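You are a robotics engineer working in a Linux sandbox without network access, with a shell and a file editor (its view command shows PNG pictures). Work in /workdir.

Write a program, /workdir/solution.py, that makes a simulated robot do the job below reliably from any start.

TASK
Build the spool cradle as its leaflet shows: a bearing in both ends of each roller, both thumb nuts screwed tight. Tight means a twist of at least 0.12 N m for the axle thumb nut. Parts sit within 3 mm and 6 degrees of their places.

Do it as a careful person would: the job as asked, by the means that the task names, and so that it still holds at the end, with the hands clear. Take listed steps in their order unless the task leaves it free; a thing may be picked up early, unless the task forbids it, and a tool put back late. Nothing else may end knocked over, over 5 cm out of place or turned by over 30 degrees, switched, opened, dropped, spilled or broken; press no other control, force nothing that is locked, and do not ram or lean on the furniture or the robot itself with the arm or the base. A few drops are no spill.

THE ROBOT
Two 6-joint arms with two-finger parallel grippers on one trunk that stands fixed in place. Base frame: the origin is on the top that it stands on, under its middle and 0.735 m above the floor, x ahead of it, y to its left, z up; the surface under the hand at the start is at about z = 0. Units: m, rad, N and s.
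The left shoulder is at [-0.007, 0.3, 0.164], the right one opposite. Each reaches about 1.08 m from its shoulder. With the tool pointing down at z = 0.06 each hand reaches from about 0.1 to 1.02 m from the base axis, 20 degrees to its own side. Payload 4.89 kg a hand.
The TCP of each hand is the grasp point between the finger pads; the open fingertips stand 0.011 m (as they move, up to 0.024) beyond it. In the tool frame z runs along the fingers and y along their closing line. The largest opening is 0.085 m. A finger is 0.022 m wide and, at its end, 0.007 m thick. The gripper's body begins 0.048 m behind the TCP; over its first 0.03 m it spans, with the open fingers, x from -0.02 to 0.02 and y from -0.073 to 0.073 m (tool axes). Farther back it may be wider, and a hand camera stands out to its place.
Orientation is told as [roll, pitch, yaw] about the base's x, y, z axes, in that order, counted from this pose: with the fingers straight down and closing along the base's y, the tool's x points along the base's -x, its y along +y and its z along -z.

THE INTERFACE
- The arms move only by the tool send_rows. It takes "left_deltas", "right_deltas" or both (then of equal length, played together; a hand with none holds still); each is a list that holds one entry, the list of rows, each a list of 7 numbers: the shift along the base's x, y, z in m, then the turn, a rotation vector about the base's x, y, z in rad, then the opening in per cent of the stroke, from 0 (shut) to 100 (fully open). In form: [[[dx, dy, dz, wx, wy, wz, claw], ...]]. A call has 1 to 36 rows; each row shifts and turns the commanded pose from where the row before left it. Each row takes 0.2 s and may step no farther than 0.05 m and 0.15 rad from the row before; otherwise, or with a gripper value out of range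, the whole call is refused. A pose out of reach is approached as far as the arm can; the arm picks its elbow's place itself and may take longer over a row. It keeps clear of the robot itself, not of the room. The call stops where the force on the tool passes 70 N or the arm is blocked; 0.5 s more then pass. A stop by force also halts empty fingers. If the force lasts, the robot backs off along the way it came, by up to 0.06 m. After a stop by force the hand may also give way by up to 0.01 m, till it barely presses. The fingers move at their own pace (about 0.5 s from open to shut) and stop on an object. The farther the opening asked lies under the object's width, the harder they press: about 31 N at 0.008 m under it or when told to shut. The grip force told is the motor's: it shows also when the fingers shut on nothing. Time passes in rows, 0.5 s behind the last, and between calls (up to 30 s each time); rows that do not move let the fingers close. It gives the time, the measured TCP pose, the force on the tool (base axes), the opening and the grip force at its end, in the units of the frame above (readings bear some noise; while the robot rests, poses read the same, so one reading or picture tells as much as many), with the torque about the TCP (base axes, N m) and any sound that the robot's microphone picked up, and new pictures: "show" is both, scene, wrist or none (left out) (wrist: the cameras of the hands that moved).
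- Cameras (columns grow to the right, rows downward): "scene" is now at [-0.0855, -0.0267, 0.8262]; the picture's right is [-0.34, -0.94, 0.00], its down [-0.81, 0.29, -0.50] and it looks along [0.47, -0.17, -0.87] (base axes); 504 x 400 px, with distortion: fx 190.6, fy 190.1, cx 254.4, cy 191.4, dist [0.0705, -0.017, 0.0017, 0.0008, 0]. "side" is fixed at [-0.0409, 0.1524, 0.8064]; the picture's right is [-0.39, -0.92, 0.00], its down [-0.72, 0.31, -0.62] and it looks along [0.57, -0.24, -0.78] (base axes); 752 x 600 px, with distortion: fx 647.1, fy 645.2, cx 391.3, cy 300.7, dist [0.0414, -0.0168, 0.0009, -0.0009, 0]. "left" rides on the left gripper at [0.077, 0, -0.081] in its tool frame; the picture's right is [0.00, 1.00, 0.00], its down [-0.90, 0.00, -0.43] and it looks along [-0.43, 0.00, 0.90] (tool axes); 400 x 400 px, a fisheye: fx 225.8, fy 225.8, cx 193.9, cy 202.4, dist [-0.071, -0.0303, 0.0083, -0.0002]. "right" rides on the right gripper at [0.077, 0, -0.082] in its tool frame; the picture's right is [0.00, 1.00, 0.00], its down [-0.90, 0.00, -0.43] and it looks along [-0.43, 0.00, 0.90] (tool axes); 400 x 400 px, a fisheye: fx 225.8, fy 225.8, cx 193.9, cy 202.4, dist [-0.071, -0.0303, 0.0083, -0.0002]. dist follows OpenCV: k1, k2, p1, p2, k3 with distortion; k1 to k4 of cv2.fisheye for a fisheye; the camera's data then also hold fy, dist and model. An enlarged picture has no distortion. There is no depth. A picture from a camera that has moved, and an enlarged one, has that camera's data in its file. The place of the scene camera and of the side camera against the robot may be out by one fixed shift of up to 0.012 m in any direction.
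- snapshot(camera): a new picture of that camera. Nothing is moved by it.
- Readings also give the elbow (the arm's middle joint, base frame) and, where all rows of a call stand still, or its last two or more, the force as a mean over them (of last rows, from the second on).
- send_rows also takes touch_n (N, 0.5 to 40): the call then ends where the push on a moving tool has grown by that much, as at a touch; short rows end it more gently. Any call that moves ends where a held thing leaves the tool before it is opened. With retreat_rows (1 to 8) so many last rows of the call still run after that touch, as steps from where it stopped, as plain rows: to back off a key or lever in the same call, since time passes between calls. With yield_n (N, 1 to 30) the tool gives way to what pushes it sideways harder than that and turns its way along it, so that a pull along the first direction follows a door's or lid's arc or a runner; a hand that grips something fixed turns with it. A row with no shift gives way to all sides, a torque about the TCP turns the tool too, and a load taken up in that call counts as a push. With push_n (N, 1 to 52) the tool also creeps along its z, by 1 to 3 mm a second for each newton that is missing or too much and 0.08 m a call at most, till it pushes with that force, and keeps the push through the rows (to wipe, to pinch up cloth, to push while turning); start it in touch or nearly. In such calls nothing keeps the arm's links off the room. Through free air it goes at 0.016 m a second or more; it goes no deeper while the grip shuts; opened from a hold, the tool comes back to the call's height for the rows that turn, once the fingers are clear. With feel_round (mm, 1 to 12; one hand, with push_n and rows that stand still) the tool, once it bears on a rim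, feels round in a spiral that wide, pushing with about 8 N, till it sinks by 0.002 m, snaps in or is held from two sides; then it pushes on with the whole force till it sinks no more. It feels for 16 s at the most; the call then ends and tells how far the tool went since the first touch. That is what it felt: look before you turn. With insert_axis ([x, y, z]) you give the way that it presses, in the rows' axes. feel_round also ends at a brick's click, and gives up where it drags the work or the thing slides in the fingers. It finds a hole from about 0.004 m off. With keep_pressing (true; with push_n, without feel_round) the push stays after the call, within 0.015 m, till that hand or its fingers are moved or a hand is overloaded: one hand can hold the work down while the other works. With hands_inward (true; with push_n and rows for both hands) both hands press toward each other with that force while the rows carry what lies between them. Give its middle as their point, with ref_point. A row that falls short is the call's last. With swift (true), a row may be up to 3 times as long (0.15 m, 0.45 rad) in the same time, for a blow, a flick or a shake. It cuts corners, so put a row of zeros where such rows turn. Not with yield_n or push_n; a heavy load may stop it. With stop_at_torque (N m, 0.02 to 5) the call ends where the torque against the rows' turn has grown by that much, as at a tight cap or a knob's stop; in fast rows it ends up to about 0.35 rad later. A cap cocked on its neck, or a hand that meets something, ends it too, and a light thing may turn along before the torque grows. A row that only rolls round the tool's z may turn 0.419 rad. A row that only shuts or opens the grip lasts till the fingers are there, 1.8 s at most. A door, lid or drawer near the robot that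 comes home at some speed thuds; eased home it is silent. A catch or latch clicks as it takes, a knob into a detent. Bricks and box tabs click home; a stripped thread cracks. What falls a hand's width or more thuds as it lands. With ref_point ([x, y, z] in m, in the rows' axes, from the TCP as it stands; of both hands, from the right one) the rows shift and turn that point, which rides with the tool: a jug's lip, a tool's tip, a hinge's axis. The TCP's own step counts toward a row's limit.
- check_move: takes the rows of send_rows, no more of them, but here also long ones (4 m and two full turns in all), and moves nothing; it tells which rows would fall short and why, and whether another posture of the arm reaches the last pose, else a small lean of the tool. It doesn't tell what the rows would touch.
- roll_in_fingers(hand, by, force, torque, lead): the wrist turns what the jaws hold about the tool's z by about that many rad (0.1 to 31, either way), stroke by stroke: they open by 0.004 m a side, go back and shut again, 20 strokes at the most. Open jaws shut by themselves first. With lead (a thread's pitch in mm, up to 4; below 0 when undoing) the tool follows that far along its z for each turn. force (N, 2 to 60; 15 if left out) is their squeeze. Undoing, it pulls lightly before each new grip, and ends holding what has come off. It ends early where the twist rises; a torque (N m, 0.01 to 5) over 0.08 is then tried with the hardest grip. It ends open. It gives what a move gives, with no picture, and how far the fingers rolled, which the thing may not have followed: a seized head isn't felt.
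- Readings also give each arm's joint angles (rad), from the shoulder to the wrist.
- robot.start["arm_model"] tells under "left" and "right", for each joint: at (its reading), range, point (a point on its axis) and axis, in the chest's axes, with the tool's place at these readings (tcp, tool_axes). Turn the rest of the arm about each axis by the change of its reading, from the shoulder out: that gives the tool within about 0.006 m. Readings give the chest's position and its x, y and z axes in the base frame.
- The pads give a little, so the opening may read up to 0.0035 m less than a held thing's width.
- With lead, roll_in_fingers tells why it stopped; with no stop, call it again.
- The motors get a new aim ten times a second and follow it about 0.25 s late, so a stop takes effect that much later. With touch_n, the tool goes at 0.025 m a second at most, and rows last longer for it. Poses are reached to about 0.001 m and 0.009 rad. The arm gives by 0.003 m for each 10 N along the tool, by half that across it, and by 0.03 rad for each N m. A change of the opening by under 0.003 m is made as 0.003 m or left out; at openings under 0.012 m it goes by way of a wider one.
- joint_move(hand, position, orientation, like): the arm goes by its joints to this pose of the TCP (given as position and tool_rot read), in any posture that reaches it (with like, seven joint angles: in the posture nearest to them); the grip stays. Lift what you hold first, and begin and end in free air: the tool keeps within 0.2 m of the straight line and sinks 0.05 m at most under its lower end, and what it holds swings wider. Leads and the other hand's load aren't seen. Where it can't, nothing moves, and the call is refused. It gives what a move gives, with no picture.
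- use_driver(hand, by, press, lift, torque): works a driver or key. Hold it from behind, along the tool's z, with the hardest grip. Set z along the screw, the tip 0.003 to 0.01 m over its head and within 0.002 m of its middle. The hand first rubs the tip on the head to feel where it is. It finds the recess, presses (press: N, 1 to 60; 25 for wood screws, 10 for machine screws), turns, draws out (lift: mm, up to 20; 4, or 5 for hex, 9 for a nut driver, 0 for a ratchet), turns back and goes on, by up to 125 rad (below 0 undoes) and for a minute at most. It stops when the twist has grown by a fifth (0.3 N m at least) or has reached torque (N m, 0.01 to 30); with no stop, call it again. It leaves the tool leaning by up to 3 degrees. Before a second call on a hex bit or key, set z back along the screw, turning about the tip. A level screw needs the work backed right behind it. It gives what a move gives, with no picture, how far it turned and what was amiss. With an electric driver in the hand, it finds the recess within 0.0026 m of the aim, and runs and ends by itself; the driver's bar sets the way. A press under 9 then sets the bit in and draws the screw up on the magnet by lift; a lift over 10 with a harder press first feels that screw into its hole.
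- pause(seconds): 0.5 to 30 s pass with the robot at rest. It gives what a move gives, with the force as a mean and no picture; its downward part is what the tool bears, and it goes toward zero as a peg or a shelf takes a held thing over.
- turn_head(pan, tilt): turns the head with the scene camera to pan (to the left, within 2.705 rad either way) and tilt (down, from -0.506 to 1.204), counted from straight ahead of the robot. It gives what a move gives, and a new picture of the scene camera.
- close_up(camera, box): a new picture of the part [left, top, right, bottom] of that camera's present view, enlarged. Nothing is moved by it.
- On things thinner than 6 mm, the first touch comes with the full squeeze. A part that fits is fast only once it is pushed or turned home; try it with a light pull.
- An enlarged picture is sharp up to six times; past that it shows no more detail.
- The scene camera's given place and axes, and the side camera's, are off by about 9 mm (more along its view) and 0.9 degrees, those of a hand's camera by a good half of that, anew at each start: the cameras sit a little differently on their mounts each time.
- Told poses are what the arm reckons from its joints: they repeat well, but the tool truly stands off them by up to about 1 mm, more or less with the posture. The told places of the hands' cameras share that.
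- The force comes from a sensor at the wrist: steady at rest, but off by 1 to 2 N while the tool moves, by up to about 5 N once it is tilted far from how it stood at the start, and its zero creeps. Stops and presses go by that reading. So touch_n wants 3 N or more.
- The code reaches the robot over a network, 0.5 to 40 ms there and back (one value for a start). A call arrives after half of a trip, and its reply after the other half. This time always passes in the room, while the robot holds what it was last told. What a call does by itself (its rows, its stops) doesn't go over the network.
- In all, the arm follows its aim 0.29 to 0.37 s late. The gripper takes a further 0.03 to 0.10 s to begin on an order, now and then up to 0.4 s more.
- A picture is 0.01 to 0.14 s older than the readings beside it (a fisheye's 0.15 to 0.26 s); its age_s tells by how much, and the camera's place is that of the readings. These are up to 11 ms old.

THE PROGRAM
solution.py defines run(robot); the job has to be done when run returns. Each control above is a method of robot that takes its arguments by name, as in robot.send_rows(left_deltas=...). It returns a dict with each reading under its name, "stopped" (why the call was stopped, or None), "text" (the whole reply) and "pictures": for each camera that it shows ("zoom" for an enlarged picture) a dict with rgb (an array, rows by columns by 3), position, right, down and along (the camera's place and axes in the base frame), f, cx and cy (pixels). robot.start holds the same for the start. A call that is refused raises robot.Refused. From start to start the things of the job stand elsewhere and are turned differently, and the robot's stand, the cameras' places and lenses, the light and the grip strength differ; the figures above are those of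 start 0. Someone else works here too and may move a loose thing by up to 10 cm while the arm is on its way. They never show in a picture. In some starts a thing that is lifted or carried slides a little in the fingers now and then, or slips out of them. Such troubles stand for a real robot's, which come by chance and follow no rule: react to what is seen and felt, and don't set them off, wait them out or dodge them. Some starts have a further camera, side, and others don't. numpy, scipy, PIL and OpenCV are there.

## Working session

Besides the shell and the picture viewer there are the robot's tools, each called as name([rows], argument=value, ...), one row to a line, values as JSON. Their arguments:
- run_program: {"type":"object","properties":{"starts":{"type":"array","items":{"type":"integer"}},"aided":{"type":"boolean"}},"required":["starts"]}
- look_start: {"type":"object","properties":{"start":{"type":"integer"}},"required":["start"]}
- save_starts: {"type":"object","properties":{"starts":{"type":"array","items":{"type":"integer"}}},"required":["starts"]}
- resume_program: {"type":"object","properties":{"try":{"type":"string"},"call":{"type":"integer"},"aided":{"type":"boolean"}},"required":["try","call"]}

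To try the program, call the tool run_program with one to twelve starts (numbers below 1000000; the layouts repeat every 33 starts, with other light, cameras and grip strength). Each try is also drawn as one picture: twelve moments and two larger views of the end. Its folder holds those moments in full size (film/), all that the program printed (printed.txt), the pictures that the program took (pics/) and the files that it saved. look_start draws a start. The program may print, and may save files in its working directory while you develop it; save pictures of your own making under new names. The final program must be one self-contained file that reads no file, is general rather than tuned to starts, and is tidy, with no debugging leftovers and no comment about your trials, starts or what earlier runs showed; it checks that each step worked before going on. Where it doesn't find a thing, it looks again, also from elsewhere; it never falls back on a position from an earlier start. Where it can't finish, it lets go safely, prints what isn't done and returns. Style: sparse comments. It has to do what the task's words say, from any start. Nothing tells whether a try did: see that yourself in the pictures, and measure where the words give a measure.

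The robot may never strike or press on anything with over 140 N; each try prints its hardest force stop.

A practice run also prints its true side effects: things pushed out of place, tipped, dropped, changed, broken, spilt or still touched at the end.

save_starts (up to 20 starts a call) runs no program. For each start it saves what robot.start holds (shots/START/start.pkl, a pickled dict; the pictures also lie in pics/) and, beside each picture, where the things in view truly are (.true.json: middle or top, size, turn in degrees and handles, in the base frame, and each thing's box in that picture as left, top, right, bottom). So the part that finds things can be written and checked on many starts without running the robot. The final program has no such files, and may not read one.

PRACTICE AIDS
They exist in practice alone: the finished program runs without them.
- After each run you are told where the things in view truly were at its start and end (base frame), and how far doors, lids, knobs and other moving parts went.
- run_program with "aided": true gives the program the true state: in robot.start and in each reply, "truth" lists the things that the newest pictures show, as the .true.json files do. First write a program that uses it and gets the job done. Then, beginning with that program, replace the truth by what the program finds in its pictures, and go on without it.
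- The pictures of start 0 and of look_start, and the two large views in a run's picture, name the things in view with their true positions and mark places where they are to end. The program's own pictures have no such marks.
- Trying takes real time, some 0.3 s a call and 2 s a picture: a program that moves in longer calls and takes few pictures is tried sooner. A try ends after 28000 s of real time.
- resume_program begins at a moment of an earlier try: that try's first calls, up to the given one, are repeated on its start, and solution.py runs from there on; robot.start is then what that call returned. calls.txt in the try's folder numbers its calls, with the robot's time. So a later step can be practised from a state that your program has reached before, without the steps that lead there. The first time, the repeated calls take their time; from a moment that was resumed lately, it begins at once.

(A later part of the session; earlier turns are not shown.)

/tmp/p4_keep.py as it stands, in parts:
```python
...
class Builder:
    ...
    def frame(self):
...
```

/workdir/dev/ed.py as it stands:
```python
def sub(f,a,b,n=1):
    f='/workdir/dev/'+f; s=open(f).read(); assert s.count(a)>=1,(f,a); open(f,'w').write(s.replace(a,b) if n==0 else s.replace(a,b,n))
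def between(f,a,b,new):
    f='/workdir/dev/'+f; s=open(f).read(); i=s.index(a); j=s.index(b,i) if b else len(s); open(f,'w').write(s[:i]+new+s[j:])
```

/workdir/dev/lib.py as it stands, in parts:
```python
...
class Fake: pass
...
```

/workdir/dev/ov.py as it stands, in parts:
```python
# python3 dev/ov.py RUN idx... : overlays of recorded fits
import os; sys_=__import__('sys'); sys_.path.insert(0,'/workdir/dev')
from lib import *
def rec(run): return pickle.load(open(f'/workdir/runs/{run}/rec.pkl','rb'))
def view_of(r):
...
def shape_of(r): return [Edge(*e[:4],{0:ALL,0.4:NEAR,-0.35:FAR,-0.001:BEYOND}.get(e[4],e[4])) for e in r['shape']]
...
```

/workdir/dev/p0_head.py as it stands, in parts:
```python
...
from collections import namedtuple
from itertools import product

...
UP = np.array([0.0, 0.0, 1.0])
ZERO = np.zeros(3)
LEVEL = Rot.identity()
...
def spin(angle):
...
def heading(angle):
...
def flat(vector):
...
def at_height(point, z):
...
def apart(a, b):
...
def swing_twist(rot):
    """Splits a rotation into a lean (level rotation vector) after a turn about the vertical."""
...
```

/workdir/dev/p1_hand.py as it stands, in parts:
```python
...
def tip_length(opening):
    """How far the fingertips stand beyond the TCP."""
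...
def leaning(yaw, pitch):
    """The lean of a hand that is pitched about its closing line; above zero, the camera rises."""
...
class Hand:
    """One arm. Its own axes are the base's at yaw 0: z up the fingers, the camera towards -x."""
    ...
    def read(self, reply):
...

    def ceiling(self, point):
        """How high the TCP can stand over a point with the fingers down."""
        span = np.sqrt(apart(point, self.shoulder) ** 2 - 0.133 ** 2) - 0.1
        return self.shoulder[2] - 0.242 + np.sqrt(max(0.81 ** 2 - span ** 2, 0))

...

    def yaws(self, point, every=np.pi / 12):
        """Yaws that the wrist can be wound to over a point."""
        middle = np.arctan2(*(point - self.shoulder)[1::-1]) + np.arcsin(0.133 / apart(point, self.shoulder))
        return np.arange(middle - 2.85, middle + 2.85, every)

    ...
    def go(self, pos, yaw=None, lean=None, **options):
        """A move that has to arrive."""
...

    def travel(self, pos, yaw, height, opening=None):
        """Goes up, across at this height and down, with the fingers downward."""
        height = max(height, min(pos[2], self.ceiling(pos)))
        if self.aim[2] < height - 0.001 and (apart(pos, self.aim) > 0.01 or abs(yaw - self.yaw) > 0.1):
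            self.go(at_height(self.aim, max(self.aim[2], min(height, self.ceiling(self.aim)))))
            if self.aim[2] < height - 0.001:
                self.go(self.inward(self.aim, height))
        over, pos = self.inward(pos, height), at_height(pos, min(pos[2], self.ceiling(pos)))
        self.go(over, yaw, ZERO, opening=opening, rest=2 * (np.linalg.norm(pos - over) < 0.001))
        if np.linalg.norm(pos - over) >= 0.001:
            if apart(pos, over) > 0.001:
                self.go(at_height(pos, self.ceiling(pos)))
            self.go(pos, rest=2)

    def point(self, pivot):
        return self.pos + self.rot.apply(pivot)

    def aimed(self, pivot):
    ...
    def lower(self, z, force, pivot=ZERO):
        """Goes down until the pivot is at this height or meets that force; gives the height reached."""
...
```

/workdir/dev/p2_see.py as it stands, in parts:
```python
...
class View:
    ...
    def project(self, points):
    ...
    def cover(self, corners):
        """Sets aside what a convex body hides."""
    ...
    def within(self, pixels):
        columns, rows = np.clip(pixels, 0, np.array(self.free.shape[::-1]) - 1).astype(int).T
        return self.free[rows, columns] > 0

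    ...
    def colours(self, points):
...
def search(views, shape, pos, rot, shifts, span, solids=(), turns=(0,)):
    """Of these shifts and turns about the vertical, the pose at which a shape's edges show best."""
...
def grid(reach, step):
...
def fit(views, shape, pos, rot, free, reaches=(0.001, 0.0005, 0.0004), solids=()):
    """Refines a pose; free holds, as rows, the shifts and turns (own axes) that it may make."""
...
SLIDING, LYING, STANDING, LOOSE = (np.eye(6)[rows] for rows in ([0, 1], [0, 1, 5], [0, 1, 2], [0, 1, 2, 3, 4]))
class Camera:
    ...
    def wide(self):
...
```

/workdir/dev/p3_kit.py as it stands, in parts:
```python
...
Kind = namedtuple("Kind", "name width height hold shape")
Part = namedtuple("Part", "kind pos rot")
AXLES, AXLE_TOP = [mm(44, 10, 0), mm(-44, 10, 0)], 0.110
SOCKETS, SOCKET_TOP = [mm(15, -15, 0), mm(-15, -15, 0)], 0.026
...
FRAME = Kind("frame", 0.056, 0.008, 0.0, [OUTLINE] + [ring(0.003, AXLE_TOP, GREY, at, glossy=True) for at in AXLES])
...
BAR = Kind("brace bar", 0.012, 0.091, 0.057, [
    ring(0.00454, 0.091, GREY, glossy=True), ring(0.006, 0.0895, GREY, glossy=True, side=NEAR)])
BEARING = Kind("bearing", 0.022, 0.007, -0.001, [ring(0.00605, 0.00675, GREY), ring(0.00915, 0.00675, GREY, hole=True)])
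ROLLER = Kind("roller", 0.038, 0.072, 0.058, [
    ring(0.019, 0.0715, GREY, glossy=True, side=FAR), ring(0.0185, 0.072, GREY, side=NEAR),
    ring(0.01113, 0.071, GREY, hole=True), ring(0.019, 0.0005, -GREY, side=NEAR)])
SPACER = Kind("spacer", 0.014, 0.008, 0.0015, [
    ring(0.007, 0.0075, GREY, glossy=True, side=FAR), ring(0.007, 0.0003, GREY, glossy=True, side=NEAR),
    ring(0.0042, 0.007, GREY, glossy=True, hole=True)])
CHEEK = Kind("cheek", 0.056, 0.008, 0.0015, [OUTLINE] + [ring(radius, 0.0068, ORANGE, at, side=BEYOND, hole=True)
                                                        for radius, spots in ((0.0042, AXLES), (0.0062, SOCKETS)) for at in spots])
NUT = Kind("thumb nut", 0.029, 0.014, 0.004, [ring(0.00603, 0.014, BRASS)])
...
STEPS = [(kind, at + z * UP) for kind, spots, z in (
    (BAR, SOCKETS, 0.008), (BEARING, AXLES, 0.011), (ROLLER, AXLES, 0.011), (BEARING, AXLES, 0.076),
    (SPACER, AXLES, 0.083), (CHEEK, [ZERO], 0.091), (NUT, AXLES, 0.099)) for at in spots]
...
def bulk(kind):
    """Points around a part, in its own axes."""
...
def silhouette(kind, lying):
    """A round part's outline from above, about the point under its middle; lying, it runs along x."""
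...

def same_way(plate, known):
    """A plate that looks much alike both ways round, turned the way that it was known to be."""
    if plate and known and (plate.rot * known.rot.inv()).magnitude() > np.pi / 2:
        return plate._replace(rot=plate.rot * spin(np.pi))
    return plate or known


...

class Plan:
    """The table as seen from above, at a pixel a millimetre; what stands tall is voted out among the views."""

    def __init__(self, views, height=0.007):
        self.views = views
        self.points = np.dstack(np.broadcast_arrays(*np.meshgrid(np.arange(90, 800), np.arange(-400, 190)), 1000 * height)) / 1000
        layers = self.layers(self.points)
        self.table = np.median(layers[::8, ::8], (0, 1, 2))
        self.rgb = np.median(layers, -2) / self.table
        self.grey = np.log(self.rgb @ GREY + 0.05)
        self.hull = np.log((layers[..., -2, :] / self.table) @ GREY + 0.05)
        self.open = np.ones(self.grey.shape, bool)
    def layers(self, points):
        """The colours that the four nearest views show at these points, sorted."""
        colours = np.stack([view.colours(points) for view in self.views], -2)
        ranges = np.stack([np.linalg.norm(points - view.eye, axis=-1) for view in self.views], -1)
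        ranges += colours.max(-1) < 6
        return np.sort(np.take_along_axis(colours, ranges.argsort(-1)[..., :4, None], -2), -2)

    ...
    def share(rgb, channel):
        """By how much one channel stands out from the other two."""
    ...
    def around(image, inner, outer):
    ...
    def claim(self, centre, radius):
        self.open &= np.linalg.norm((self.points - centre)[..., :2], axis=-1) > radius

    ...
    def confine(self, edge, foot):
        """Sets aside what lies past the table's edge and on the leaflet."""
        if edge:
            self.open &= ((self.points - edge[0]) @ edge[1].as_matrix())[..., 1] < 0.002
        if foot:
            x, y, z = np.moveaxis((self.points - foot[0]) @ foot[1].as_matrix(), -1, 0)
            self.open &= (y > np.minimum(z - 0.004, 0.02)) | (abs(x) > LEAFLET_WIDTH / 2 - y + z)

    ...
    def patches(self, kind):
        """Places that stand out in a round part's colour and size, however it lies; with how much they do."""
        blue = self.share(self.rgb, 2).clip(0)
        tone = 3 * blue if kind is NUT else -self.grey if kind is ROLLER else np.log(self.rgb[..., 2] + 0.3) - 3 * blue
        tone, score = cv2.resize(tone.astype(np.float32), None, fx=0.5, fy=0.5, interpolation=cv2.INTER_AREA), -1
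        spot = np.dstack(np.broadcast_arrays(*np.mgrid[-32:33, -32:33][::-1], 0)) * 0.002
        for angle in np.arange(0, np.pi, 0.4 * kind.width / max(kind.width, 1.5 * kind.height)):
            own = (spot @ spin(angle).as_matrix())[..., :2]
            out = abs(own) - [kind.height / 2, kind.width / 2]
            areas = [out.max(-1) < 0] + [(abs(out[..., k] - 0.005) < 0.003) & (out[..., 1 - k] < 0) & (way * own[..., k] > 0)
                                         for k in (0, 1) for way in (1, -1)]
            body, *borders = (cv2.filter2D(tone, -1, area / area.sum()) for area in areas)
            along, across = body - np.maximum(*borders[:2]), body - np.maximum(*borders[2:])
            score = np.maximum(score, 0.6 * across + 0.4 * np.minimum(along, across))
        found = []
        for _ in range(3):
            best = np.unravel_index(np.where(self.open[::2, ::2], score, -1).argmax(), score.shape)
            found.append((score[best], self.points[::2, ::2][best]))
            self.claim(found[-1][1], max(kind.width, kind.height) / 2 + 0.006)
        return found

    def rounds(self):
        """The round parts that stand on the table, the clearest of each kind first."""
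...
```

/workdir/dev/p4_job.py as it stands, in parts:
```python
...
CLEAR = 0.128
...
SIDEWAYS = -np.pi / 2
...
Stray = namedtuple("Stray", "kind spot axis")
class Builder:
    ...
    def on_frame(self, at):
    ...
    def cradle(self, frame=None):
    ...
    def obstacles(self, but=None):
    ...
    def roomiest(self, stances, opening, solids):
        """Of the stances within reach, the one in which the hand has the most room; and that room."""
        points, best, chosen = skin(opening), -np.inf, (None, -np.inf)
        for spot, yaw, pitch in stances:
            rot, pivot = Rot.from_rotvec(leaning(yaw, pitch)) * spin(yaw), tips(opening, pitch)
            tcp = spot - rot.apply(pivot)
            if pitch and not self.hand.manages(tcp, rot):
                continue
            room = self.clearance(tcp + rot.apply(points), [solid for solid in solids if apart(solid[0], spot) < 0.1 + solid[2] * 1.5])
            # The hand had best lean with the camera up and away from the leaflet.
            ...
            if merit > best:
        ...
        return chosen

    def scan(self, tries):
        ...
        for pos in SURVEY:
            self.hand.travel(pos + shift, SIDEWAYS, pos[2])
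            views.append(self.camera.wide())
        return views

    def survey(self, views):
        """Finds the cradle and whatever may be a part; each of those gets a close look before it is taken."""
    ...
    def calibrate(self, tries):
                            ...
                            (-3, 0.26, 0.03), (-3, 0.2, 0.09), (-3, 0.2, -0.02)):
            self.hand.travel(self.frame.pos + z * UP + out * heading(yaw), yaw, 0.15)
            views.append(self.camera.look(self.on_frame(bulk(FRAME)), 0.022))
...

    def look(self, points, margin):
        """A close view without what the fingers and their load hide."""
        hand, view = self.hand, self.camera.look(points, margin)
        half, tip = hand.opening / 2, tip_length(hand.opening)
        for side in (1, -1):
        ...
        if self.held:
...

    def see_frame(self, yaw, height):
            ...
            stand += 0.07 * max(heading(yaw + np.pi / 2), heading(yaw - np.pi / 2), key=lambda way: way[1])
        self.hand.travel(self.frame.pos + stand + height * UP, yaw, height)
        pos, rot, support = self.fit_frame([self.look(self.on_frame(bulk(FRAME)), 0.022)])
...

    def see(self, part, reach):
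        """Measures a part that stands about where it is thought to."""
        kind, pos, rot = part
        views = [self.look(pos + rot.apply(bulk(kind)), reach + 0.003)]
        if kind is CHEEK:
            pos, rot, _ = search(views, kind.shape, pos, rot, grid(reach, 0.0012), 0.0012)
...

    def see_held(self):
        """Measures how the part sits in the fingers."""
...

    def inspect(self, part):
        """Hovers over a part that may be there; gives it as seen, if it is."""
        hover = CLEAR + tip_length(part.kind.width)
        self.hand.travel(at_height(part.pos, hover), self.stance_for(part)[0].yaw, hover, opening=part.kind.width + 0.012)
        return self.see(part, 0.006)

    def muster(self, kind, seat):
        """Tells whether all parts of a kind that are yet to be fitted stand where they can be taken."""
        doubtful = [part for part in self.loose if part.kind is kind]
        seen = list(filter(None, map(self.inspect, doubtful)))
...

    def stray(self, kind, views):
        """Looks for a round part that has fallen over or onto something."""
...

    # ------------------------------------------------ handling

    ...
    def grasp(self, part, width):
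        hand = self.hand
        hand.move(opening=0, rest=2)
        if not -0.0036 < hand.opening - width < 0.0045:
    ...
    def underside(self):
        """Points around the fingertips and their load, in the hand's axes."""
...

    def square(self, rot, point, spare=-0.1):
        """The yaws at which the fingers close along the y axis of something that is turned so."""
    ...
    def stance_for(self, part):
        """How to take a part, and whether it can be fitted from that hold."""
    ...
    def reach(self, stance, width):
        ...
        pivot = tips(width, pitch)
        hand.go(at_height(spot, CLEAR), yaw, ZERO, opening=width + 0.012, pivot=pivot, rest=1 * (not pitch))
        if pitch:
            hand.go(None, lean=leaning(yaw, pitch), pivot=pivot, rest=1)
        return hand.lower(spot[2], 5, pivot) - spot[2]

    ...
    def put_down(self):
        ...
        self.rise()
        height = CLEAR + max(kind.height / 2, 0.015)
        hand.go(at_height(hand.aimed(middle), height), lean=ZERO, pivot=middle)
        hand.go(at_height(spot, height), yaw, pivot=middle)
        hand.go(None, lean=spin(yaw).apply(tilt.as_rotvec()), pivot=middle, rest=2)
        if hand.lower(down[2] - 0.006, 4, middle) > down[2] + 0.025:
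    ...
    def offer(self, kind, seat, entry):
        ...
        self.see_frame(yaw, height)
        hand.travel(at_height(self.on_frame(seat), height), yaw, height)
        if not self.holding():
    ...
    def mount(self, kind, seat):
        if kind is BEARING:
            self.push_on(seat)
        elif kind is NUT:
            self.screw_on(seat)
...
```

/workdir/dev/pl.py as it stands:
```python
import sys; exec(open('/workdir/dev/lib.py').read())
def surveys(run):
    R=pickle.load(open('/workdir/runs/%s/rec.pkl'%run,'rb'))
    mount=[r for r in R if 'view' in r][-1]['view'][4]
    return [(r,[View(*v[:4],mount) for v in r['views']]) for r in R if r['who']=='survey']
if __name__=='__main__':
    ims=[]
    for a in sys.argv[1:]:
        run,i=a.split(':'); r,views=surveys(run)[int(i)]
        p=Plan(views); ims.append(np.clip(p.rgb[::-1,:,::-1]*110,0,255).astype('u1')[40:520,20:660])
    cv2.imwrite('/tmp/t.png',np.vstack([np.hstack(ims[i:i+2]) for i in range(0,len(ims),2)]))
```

View /tmp/t.png

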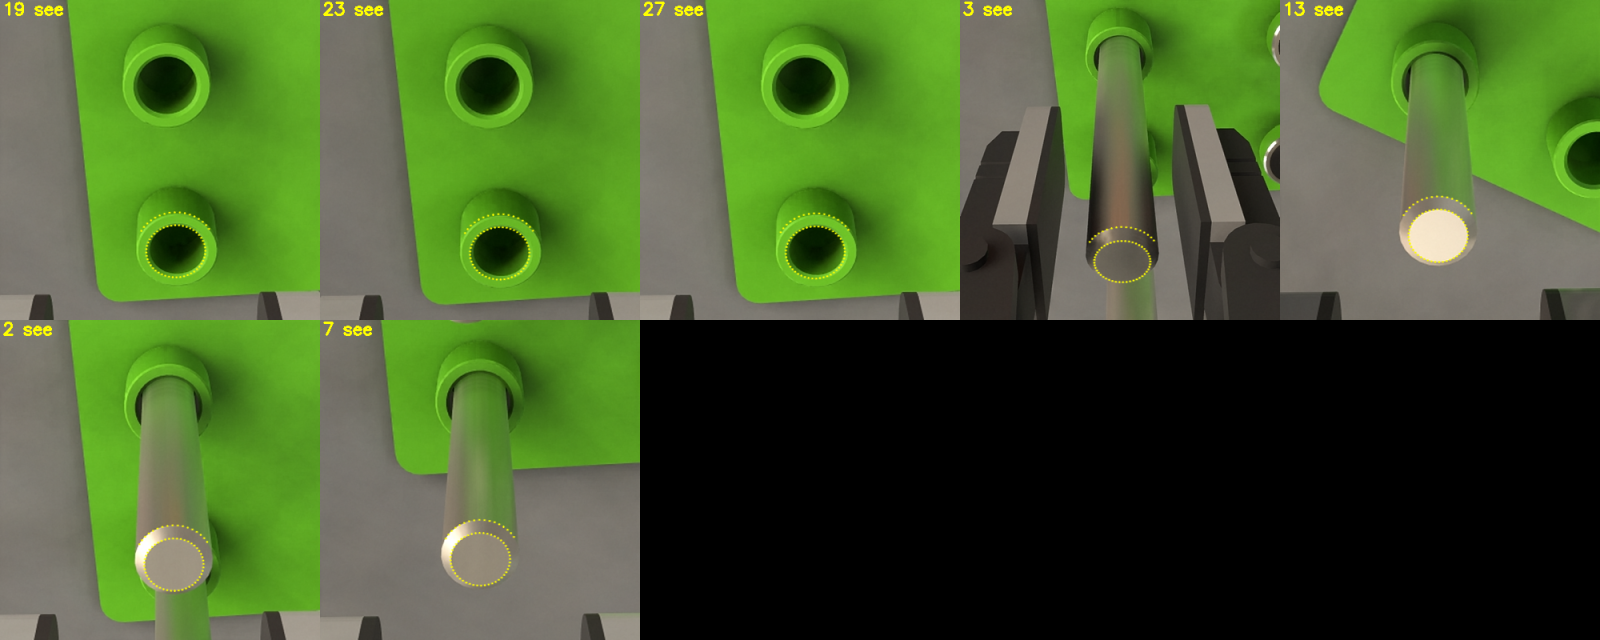

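```bash
cd /workdir/dev; cp p4_job.py old_p4_v6.txt; cat > /tmp/e.py <<'EOF'
import sys; sys.path.insert(0,'/workdir/dev')
from ed import *
f='p1_hand.py'
between(f,'    def ceiling(self','    def yaws(self','''    def stretch(self, tcp, rot):
        """How far out from the shoulder, and how far above it, the forearm ends."""
        wrist = tcp + rot.apply(0.242 * UP) - self.shoulder
        out = flat(wrist) / np.hypot(*wrist[:2])
        link = np.cross(rot.apply(UP), np.cross(UP, out))
        link *= 0.1 / np.linalg.norm(link)
        return np.sqrt(max(wrist[:2] @ wrist[:2] - 0.133 ** 2, 0)) + link @ out, wrist[2] + link[2]

    def ceiling(self, point, rot=LEVEL):
        """How high the TCP can stand over a point; out of reach, this is below the table."""
        span, rise = self.stretch(flat(point), rot)
        return np.sqrt(max(0.81 ** 2 - span ** 2, 0)) - rise

    def manages(self, tcp, rot, drop):
        """Whether the hand can come down this far to a pose, with the wrist well above the table."""
        span, rise = self.stretch(tcp, rot)
        return span > 0.2 and self.shoulder[2] + rise > 0.16 and self.ceiling(tcp, rot) > tcp[2] + drop

    def inward(self, point, height, rot=LEVEL):
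        """The nearest place to a point at which the TCP can stand this high."""
        while self.ceiling(point, rot) < height:
            point = point + 0.005 * flat(self.shoulder - point)
        return at_height(point, height)

''')
between(f,'    def travel(self','    def point(self','''    def climb(self, height, step=0.04):
        """Rises to a height: straight up as far as the arm reaches, and from there inward."""
        straight = min(height, self.ceiling(self.aim, self.aim_rot))
        if self.aim[2] < straight - 0.001:
            self.go(at_height(self.aim, straight), step=step)
        if self.aim[2] < height - 0.001:
            self.go(self.inward(self.aim, height, self.aim_rot), step=step)

    def travel(self, pos, yaw, opening=None):
        """Goes up and across to a place, or as near to it as the hand reaches with its fingers downward."""
        self.climb(pos[2])
        self.go(self.inward(pos, pos[2]), yaw, ZERO, opening=opening, rest=2)

''')
f='p4_job.py'
sub(f,"            if pitch and not self.hand.manages(tcp, rot):","            if not self.hand.manages(tcp, rot, CLEAR - spot[2]):")
sub(f,"self.hand.travel(pos + shift, SIDEWAYS, pos[2])","self.hand.travel(pos + shift, SIDEWAYS)")
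sub(f,"out * heading(yaw), yaw, 0.15)","out * heading(yaw), yaw)")
sub(f,"stand + height * UP, yaw, height)","stand + height * UP, yaw)")
sub(f,"hand.travel(at_height(self.on_frame(seat), height), yaw, height)","hand.travel(at_height(self.on_frame(seat), height), yaw)")
between(f,'''        hand = self.hand
        height = clear - hand.aim_rot''','    def square(self','''        self.hand.climb(clear - self.hand.aim_rot.apply(self.underside())[:, 2].min(), step=0.02)

''')
between(f,'''        hand.go(at_height(spot, CLEAR), yaw, ZERO, opening=width + 0.012''','''        return hand.lower(spot[2], 5''','''        hand.go(hand.inward(spot, CLEAR - pivot[2]), yaw, ZERO, opening=width + 0.012, rest=1 * (not pitch))
        if pitch:
            hand.go(at_height(spot, CLEAR), lean=leaning(yaw, pitch), pivot=pivot, rest=1)
''')
sub(f,'''        height = CLEAR + max(kind.height / 2, 0.015)
        hand.go(at_height(hand.aimed(middle), height), lean=ZERO, pivot=middle)
        hand.go(at_height(spot, height), yaw, pivot=middle)
''','''        hand.go(at_height(spot, CLEAR + max(kind.height / 2, 0.015)), yaw, ZERO, pivot=middle)
''')
between(f,'    def see(self, part, reach):','    def see_held(self','''    def see(self, part, reach):
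        """Measures a part that stands about where it is thought to."""
        return recognise(self.look(part.pos + part.rot.apply(bulk(part.kind)), reach + 0.003), part, reach)

''')
between(f,'    def inspect(self, part):','    def muster(self','''    def inspect(self, part):
        """Hovers over a part that may be there; gives it as seen, if it is."""
        stance = self.stance_for(part)[0]
        if stance is None:
            return None
        self.hand.travel(at_height(part.pos, CLEAR + tip_length(part.kind.width)), stance.yaw, part.kind.width + 0.012)
        return self.see(part, 0.006)

''')
between(f,'    def stray(self, kind, views):','    # ------------------------------------------------ handling','''    def suspects(self, kind, views):
        """Places on the table, or on top of the cradle, where a round part may have fallen; the clearest first."""
        solids, places = self.obstacles(), []
        summit = max([0] + [top for _, radius, top in self.cradle() if radius > 0.0145])
        for height in [summit + kind.height] * bool(summit > 0.05 > kind.height) + [0.02, 0.007]:
            for view, (centre, radius, top) in product(views, solids):
                if top > 0.05 > height:
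                    view.cover(flat(centre) + bulk(Kind("", 2 * radius + 0.004, top + 0.002, 0, [])))
            plan = Plan(views, height)
            plan.confine(self.edge, self.leaflet)
            if height > 0.05:
                plan.open &= np.linalg.norm((plan.points - self.frame.pos)[..., :2], axis=-1) < 0.07
            for centre, radius, top in solids:
                if top > max(height - 0.008, 0.009) and (height < 0.05 or top > summit):
                    plan.claim(centre, radius + 0.002)
            for part in self.loose:
                for hole in AXLES + SOCKETS if part.kind is CHEEK else [ZERO]:
                    plan.claim(part.pos + part.rot.apply(hole), 0.009)
            places += plan.patches(kind)
        chosen = []
        for contrast, place in sorted(places, key=lambda place: -place[0]):
            if contrast > 0.1 and all(np.linalg.norm(place - other) > 0.018 for _, other in chosen):
                chosen.append((contrast, place))
        return chosen

    def stray(self, kind, views):
        """Looks closely at each suspect place; gives the best match that is not a part of the cradle."""
        solids, best, found = self.obstacles(), 0.55, None
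        for contrast, place in self.suspects(kind, views):
            floor = max([0] + [top for centre, radius, top in solids if apart(centre, place) < radius and top < place[2] + 0.002])
            stray, match = self.see_stray(kind, at_height(place, floor))
            merit = match + 0.4 * (min(contrast, 0.5) - 0.3) - 0.05 * sum(apart(stray.spot, spot) < 0.01 for spot in self.tried)
            known = any(apart(centre, stray.spot) < radius and top > floor + 0.006 for centre, radius, top in solids)
            if merit > best and not known:
                best, found = merit, stray
            if best > 0.9:
                break
        return found

    def see_stray(self, kind, spot):
        """Looks at a spot from straight above; gives the stray that matches best, and how well."""
        self.hand.travel(at_height(spot, CLEAR + 0.025) + 0.077 * heading(np.pi / 2), np.pi / 2, 0.06)
        size, reach, step = max(kind.width, kind.height), 0.008 + 0.3 * kind.width, 0.06 * kind.width
        view = self.look([spot, spot + kind.width * UP], size / 2 + reach + 0.005)
        seen = kind.height < kind.width and recognise(view, Part(kind, spot, LEVEL), reach)
        if seen:
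            return Stray(kind, seen.pos, None), 1.1
        upright, lying = (search([view], [silhouette(kind, lies)], spot, LEVEL, grid(reach, step), 1.3 * step, (), turns)
                          for lies, turns in ((False, [0]), (True, np.arange(0, np.pi, 3 * step / size))))
        if kind is not BAR and upright.support > min(lying.support, 0.85):
            return Stray(kind, upright.pos, None), upright.support
        return Stray(kind, lying.pos, swing_twist(lying.rot)[1]), lying.support

''')
sub(f,'''        hand, view = self.hand, self.camera.look(points, margin)
        half''','''        return self.unveiled(self.camera.look(points, margin))

    def unveiled(self, view):
        hand = self.hand
        half''')
sub(f,"views.append(self.camera.wide())","views.append(self.camera.wide())")
f='p3_kit.py'
sub(f,'''def same_way(plate''','''def recognise(view, part, reach):
    """A part as a close view shows it, if it stands within reach of where it is thought to."""
    kind, pos, rot = part
    if kind is CHEEK:
        pos = search([view], kind.shape, pos, rot, grid(reach, 0.0012), 0.0012).pos
        found = fit([view], kind.shape, pos, rot, LYING, (0.004, 0.002, 0.0007, 0.0005))
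        if found.support < 0.6:
            found = fit([view], kind.shape, *found[:2], np.eye(6), (0.006, 0.004, 0.002, 0.001, 0.0005))
    else:
        pos = search([view], kind.shape, pos, rot, grid(reach, 0.0005), 0.0004).pos
        found = fit([view], kind.shape, pos, rot, SLIDING, (0.0006, 0.0004, 0.0003))
    # The mouths of the green rack's sockets have the outline of a bar's end.
    face = view.colours(found.pos + found.rot.apply(kind.shape[0].points * [0.8, 0.8, 1])[None]).mean((0, 1))
    return Part(kind, found.pos, found.rot) if found.support > 0.6 and Plan.share(face, 1) < 0.1 else None


def same_way(plate''')
sub(f,'''        ranges += colours.max(-1) < 6
''','''        ranges += np.stack([~view.within(view.project(points)) for view in self.views], -1) | (colours.max(-1) < 6)
''')
sub(f,'''        """Sets aside what lies past the table's edge and on the leaflet."""
''','''        """Sets aside what lies past the table's edges, by the other arm's foot and on the leaflet."""
        x, y, _ = np.moveaxis(self.points, -1, 0)
        self.open &= (x > 0.115) & (np.hypot(x - 0.06, y + 0.42) > 0.17)
''')
sub('p2_see.py',"        columns, rows = np.clip(pixels, 0, np.array(self.free.shape[::-1]) - 1).astype(int).T\n","        columns, rows = np.moveaxis(np.clip(pixels, 0, np.array(self.free.shape[::-1]) - 1).astype(int), -1, 0)\n")
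EOF
python3 /tmp/e.py; cat > t20.py <<'EOF'
import sys; sys.path.insert(0,'/workdir/dev')
from ov import *
import collections
out=collections.defaultdict(list)
for run in ['031_start36','031_start44','031_start1','031_start38','031_start40','031_start42','035_start36','038_start2','038_start5','038_start3','038_start7']:
    for i,r in enumerate(rec(run)):
        if r['who']=='see' and r['after'][2]>0.5:
            sh=shape_of(r); k=[k for k in (BAR,BEARING,ROLLER,SPACER,NUT,CHEEK) if len(k.shape)==len(sh) and np.allclose(k.shape[0].points[0],sh[0].points[0])][0]
            v=view_of(r); pos,rot,s=r['after']
            out[k.name,s>0.66].append(float(Plan.share(v.colours(pos+rot.apply(k.shape[0].points*[.8,.8,1])[None]).mean((0,1)),1)))
for k in sorted(out): l=np.sort(out[k]); print(k,len(l),l[:3],l[-3:])
EOF
python3 t20.py
```

```text
('bearing', np.False_) 1 [0.24] [0.24]
('bearing', np.True_) 91 [-0.05 -0.04 -0.03] [0.02 0.02 0.02]
('brace bar', np.False_) 16 [0.35 0.36 0.36] [0.48 0.49 0.49]
('brace bar', np.True_) 69 [-0.05 -0.05 -0.04] [0.   0.   0.01]
('cheek', np.True_) 8 [-0.47 -0.46 -0.45] [-0.43 -0.41 -0.4 ]
('roller', np.True_) 40 [-0.06 -0.06 -0.06] [0. 0. 0.]
('spacer', np.True_) 16 [-0.04 -0.04 -0.03] [0. 0. 0.]
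('thumb nut', np.False_) 1 [-0.] [-0.]
('thumb nut', np.True_) 16 [-0.16 -0.16 -0.12] [-0.02 -0.01 -0.  ]
```

```bash
cd /workdir/dev; python3 - <<'EOF'
import sys; sys.path.insert(0,'/workdir/dev')
from ed import *
f='p4_job.py'
sub(f,"""            self.hand.travel(pos + shift, SIDEWAYS)
            views.append(self.camera.wide())""","""            self.hand.travel(pos + shift, SIDEWAYS, 0)
            views.append(self.unveiled(self.camera.wide()))""")
sub(f,'''        """A close view without what the fingers and their load hide."""
''','')
sub(f,'''    def unveiled(self, view):
''','''    def unveiled(self, view):
        """A view without what the fingers and their load hide."""
''')
EOF
cat > t21.py <<'EOF'
import sys; exec(open('/workdir/dev/pl.py').read().split("if __name__")[0])
KEY={'brace bar':'brace bar','bearing':'sealed','roller':'flanged','spacer':'spacer','thumb nut':'nut'}
def builder(r,views,opening=0.0):
    b=Builder.__new__(Builder); b.held=None; b.edge=b.leaflet=b.rack=None; b.loose=[]; b.built=STEPS[:r['built']]
    b.camera=Fake(); b.camera.mount=r['views'][0][4] if r['call']>20 else None
    T=list(r['truth'].values()); fr=[t for t in T if 'frame' in t['name']][0]
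    b.frame=Part(FRAME,flat(fr['centre']),spin(np.radians(fr['yaw'])))
    for v in views:
        h=Hand.__new__(Hand); h.pos=v.tcp; h.rot=spin(SIDEWAYS); h.opening=opening; b.hand=h; b.unveiled(v)
    return b,T
if __name__=='__main__':
  ims=[]
  for run in sys.argv[1:]:
    seen=set()
    for i,(r,views) in enumerate(surveys(run)):
        if r['call']<45 or not r['truth']: continue
        b,T=builder(r,views); kind=STEPS[r['built']][0]
        if kind is CHEEK: continue
        mine=[t for t in T if KEY[kind.name] in t['name']]
        b.survey(views)
        up=lambda p:any(apart(p.pos,t['centre'])<0.008 and (t['tilt']<4 or t['tilt']>176) for t in mine)
        false=[p.pos[:2]*1e3 for p in b.loose if p.kind is kind and not up(p) and p.pos[2]<0.002]
        b.loose=[p for p in b.loose if p.kind is not kind or up(p)]
        known=[p.pos for p in b.loose if p.kind is kind]+[b.on_frame(at) for k,at in b.built if k is kind]
        strays=[t for t in mine if all(apart(t['centre'],p)>0.008 for p in known)]
        key=str([np.round(t['centre'],2) for t in strays])
        if not strays or key in seen: continue
        seen.add(key); S=b.suspects(kind,views)
        for t in strays:
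            d=[apart(t['centre'],p) for c,p in S]; hit=[(k,'%.2f'%S[k][0],int(d[k]*1e3)) for k in range(len(S)) if d[k]<0.008+0.3*kind.width+0.002]
            print(run,i,kind.name,(np.array(t['centre'])*1e3).astype(int),int(t['tilt']),'n',len(S),'hits',hit[:2],'top',['%.2f'%c for c,p in S[:4]],'false',len(false))
EOF
python3 t21.py 038_start2 038_start3 038_start5 038_start7 031_start36 031_start44
```

```text
038_start2 1 brace bar [ 524 -169    6] 90 n 3 hits [(0, '0.26', 3)] top ['0.26', '0.13', '0.13'] false 0
038_start3 1 brace bar [538 -91   6] 90 n 1 hits [(0, '0.32', 1)] top ['0.32'] false 0
038_start3 2 brace bar [522 -81  46] 0 n 0 hits [] top [] false 0
038_start3 4 bearing [633  -9  15] 49 n 4 hits [(0, '0.60', 5)] top ['0.60', '0.25', '0.22', '0.19'] false 2
038_start3 7 bearing [644 -10   9] 0 n 4 hits [(0, '0.29', 6)] top ['0.29', '0.27', '0.24', '0.18'] false 4
038_start3 9 bearing [ 483 -219    4] 0 n 3 hits [] top ['0.19', '0.18', '0.18'] false 2
038_start3 10 roller [ 417 -256   19] 90 n 4 hits [(0, '0.36', 3)] top ['0.36', '0.25', '0.21', '0.18'] false 2
038_start3 11 roller [ 220 -163   19] 90 n 3 hits [(0, '0.53', 8)] top ['0.53', '0.28', '0.19'] false 2
038_start3 13 roller [ 664 -232   19] 90 n 4 hits [(1, '0.41', 16), (2, '0.37', 2)] top ['0.46', '0.41', '0.37', '0.29'] false 2
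038_start3 15 roller [319  -1  18] 90 n 4 hits [(0, '0.58', 4)] top ['0.58', '0.51', '0.27', '0.20'] false 2
038_start5 2 brace bar [ 379 -140   12] 83 n 5 hits [(0, '0.36', 3)] top ['0.36', '0.12', '0.11', '0.11'] false 0
038_start7 2 brace bar [ 401 -276    6] 90 n 3 hits [(0, '0.30', 3)] top ['0.30', '0.12', '0.11'] false 0
038_start7 4 brace bar [ 422 -187   54] 0 n 3 hits [] top ['0.11', '0.11', '0.10'] false 0
038_start7 6 bearing [ 383 -190  111] 15 n 4 hits [] top ['0.25', '0.24', '0.24', '0.23'] false 4
038_start7 7 roller [ 430 -150  116] 44 n 5 hits [] top ['0.26', '0.25', '0.19', '0.19'] false 0
038_start7 9 roller [ 399 -148   23] 97 n 4 hits [(0, '0.33', 14)] top ['0.33', '0.17', '0.12', '0.12'] false 0
038_start7 10 roller [ 386 -111   23] 96 n 4 hits [(0, '0.29', 20)] top ['0.29', '0.18', '0.11', '0.10'] false 0
038_start7 11 roller [371 -82  22] 97 n 3 hits [(2, '0.18', 16)] top ['0.40', '0.19', '0.18'] false 0
031_start36 1 brace bar [396 -33   6] 90 n 2 hits [(0, '0.36', 1)] top ['0.36', '0.10'] false 0
031_start44 1 brace bar [ 388 -173  205] 1 n 3 hits [] top ['0.22', '0.14', '0.11'] false 0
031_start44 1 brace bar [580 -50 205] 1 n 3 hits [] top ['0.22', '0.14', '0.11'] false 0
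031_start44 1 brace bar [400 -49 205] 1 n 3 hits [] top ['0.22', '0.14', '0.11'] false 0
031_start44 1 brace bar [220 -49 205] 1 n 3 hits [] top ['0.22', '0.14', '0.11'] false 0
031_start44 1 brace bar [ 219 -210  205] 1 n 3 hits [] top ['0.22', '0.14', '0.11'] false 0
031_start44 1 brace bar [ 400 -210  206] 1 n 3 hits [] top ['0.22', '0.14', '0.11'] false 0
031_start44 1 brace bar [ 579 -210  206] 1 n 3 hits [] top ['0.22', '0.14', '0.11'] false 0
031_start44 2 brace bar [540 -39  46] 0 n 4 hits [] top ['0.23', '0.13', '0.13', '0.12'] false 0
031_start44 3 roller [ 222 -164   19] 90 n 3 hits [(0, '0.55', 10)] top ['0.55', '0.24', '0.23'] false 2
```

```bash
cd /workdir/dev; cat > t22.py <<'EOF'
import sys; exec(open('/workdir/dev/t21.py').read().split("if __name__")[0])
ims=[]
for a in sys.argv[1:]:
    run,i=a.split(':'); r,views=surveys(run)[int(i)]
    b,T=builder(r,views); kind=STEPS[r['built']][0]; b.survey(views)
    def pic():
        p=Plan(views); im=np.clip(p.rgb[...,::-1]*110,0,255).astype('u1').copy()
        for q in b.loose:
            if q.kind is kind: cv2.circle(im,(int(q.pos[0]*1e3-90),int(q.pos[1]*1e3+400)),16,(0,255,255),1)
        return im[::-1][40:520,20:660]
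    ims.append(pic()); S=b.suspects(kind,views); ims.append(pic())
cv2.imwrite('/tmp/t.png',np.vstack([np.hstack(ims[i:i+2]) for i in range(0,len(ims),2)]))
EOF
python3 t22.py 038_start3:9 038_start3:19
```

```text
Traceback (most recent call last):
  File "/workdir/dev/t22.py", line 1, in <module>
    import sys; exec(open('/workdir/dev/t21.py').read().split("if __name__")[0])
                ~~~~^^^^^^^^^^^^^^^^^^^^^^^^^^^^^^^^^^^^^^^^^^^^^^^^^^^^^^^^^^^^
  File "<string>", line 1
    import sys; exec(open('/workdir/dev/pl.py').read().split("
                                                             ^
SyntaxError: unterminated string literal (detected at line 1)
```

View /tmp/t.png

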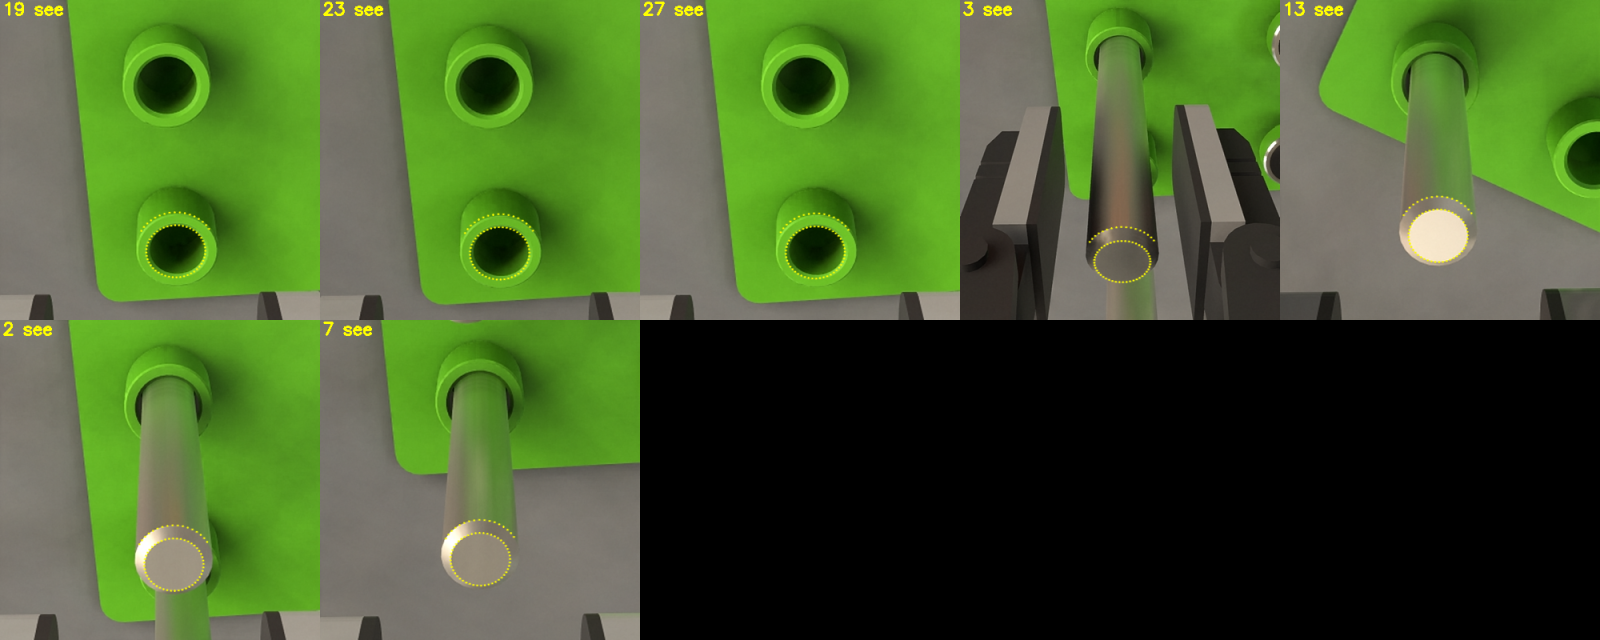

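```bash
cd /workdir/dev; sed -i '1s/.*/import sys; sys.path.insert(0,"\/workdir\/dev"); from t21 import */' t22.py; python3 t22.py 038_start3:9 038_start3:19
```

```text
(no output)
```

View /tmp/t.png

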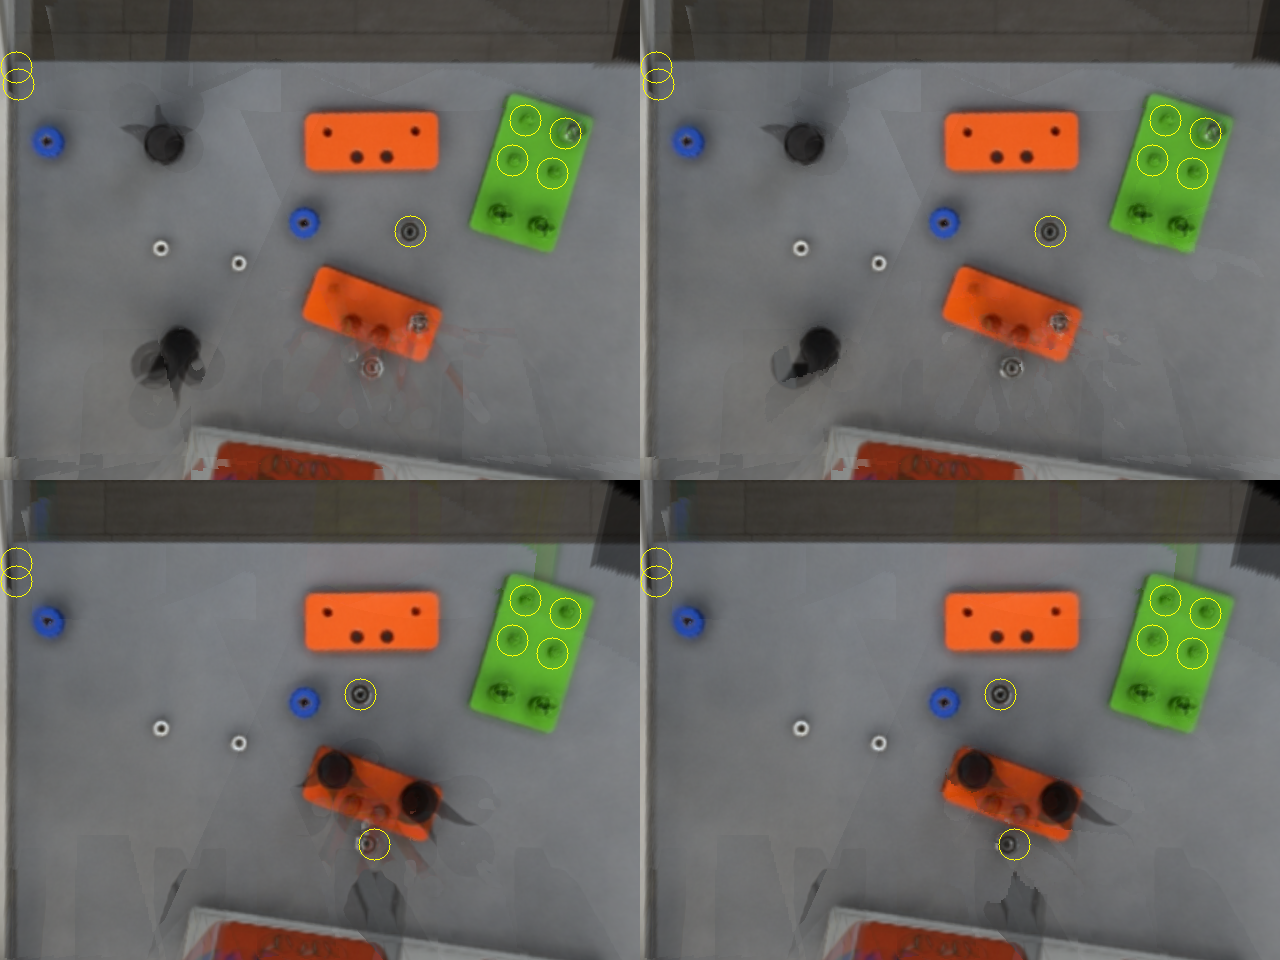

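```bash
cd /workdir/dev; python3 - <<'EOF'
import sys; sys.path.insert(0,'/workdir/dev')
from ed import *
sub('p3_kit.py',"(x > 0.115)","(x > 0.135)")
sub('p3_kit.py',"""        tone, score = cv2.resize(tone""","""        if kind is BEARING:
            tone = tone + TEX * abs(tone - self.around(tone, 0, 4))
        tone, score = cv2.resize(tone""")
sub('p3_kit.py',"class Plan:","TEX = 2\n\n\nclass Plan:")
sub('p4_job.py',"""            places += plan.patches(kind)
""","""            if height < 0.01:
                places += [(0.3, part.pos) for part in copy(plan).rounds() if part.kind is kind]
            places += plan.patches(kind)
""")
sub('p3_kit.py',"""        self.open &= np.linalg.norm((self.points - centre)[..., :2], axis=-1) > radius""","""        self.open = self.open & (np.linalg.norm((self.points - centre)[..., :2], axis=-1) > radius)""")
sub('p0_head.py',"from itertools","from copy import copy\nfrom itertools")
EOF
cat > t23.py <<'EOF'
import sys; sys.path.insert(0,"/workdir/dev"); import t21; from t21 import *
cases=[('032_start%d'%s,-1,k) for s in (66,69,73,75) for k in (BEARING,SPACER,NUT)]+[('038_start3',i,BEARING) for i in (4,7,9,19)]+[('038_start7',7,BEARING)]
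for run,i,kind in cases:
    r,views=surveys(run)[i]; b,T=builder(r,views,0.03); b.survey(views)
    mine=[t for t in T if KEY[kind.name] in t['name']]
    allup=lambda p:any(KEY.get(p.kind.name,'cheek') in t['name'] and apart(p.pos,t['centre'])<0.008 and (t['tilt']<4 or t['tilt']>176) for t in T)
    b.loose=[p for p in b.loose if (p.kind is not kind) or (p.pos[2]>0.005 and allup(p))]
    known=[p.pos for p in b.loose if p.kind is kind]+[b.on_frame(at) for k,at in b.built if k is kind]
    strays=[t for t in mine if all(apart(t['centre'],p)>0.008 for p in known)]
    for tex in ((0,2,4) if kind is BEARING else (2,)):
        t21.TEX=tex; S=b.suspects(kind,views); s=''
        for t in strays:
            d=[apart(t['centre'],p) for c,p in S]; hit=[(k,'%.2f'%S[k][0],int(d[k]*1e3)) for k in range(len(S)) if d[k]<0.008+0.3*kind.width]
            s+=' z%d/%d %s'%(t['centre'][2]*1e3,t['tilt'],hit[:1])
        print(run,i,kind.name,tex,'n',len(S),s)
EOF
python3 t23.py
```

```text
Traceback (most recent call last):
  File "/workdir/dev/t23.py", line 4, in <module>
    r,views=surveys(run)[i]; b,T=builder(r,views,0.03); b.survey(views)
                                 ~~~~~~~^^^^^^^^^^^^^^
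  File "/workdir/dev/t21.py", line 6, in builder
    T=list(r['truth'].values()); fr=[t for t in T if 'frame' in t['name']][0]
                                    ~~~~~~~~~~~~~~~~~~~~~~~~~~~~~~~~~~~~~~^^^
IndexError: list index out of range
```

```bash
cd /workdir/dev; sed -i 's/    r,views=surveys(run)\[i\]; b,T=/    r,views=surveys(run)[i]\n    if not any("frame" in t["name"] for t in r["truth"].values()): print(run,i,"no truth",len(r["truth"])); continue\n    b,T=/' t23.py; python3 t23.py
```

```text
032_start66 -1 no truth 0
032_start66 -1 no truth 0
032_start66 -1 no truth 0
032_start69 -1 bearing 0 n 8  z4/180 [(2, '0.30', 1)]
032_start69 -1 bearing 2 n 9  z4/180 [(4, '0.30', 1)]
032_start69 -1 bearing 4 n 8  z4/180 [(4, '0.30', 1)]
032_start69 -1 spacer 2 n 5  z6/90 [(0, '0.53', 2)] z4/0 [(2, '0.30', 1)]
032_start69 -1 thumb nut 2 n 3  z34/24 [(1, '0.42', 9)] z7/0 [(0, '0.42', 5)]
032_start73 -1 no truth 0
032_start73 -1 no truth 0
032_start73 -1 no truth 0
032_start75 -1 bearing 0 n 9  z4/0 [(1, '0.30', 0)]
032_start75 -1 bearing 2 n 8  z4/0 [(3, '0.30', 0)]
032_start75 -1 bearing 4 n 8  z4/0 [(3, '0.35', 1)]
032_start75 -1 spacer 2 n 5  z4/0 [(4, '0.30', 1)] z4/0 [(3, '0.30', 1)]
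032_start75 -1 thumb nut 2 n 4  z7/0 [(1, '0.35', 9)] z15/0 [(0, '0.45', 3)]
038_start3 4 bearing 0 n 9  z15/49 [(0, '0.60', 5)]
038_start3 4 bearing 2 n 9  z15/49 [(0, '0.79', 5)]
038_start3 4 bearing 4 n 9  z15/49 [(0, '0.98', 5)]
038_start3 7 bearing 0 n 7  z9/0 [(4, '0.29', 6)]
038_start3 7 bearing 2 n 8  z9/0 [(0, '0.43', 0)]
038_start3 7 bearing 4 n 9  z9/0 [(0, '0.61', 0)]
038_start3 9 bearing 0 n 7  z4/0 [(2, '0.30', 1)] z4/0 [(0, '0.30', 1)]
038_start3 9 bearing 2 n 9  z4/0 [(2, '0.30', 1)] z4/0 [(0, '0.30', 1)]
038_start3 9 bearing 4 n 7  z4/0 [(0, '0.37', 3)] z4/0 [(1, '0.30', 1)]
038_start3 19 bearing 0 n 13  z4/0 [(2, '0.30', 1)] z4/0 [(1, '0.30', 1)]
038_start3 19 bearing 2 n 12  z4/0 [(3, '0.30', 1)] z4/0 [(2, '0.30', 1)]
038_start3 19 bearing 4 n 11  z4/0 [(5, '0.30', 1)] z4/0 [(3, '0.40', 1)]
038_start7 7 bearing 0 n 7  z4/0 [(0, '0.30', 1)]
038_start7 7 bearing 2 n 6  z4/0 [(0, '0.30', 1)]
038_start7 7 bearing 4 n 6  z4/0 [(0, '0.30', 1)]
```

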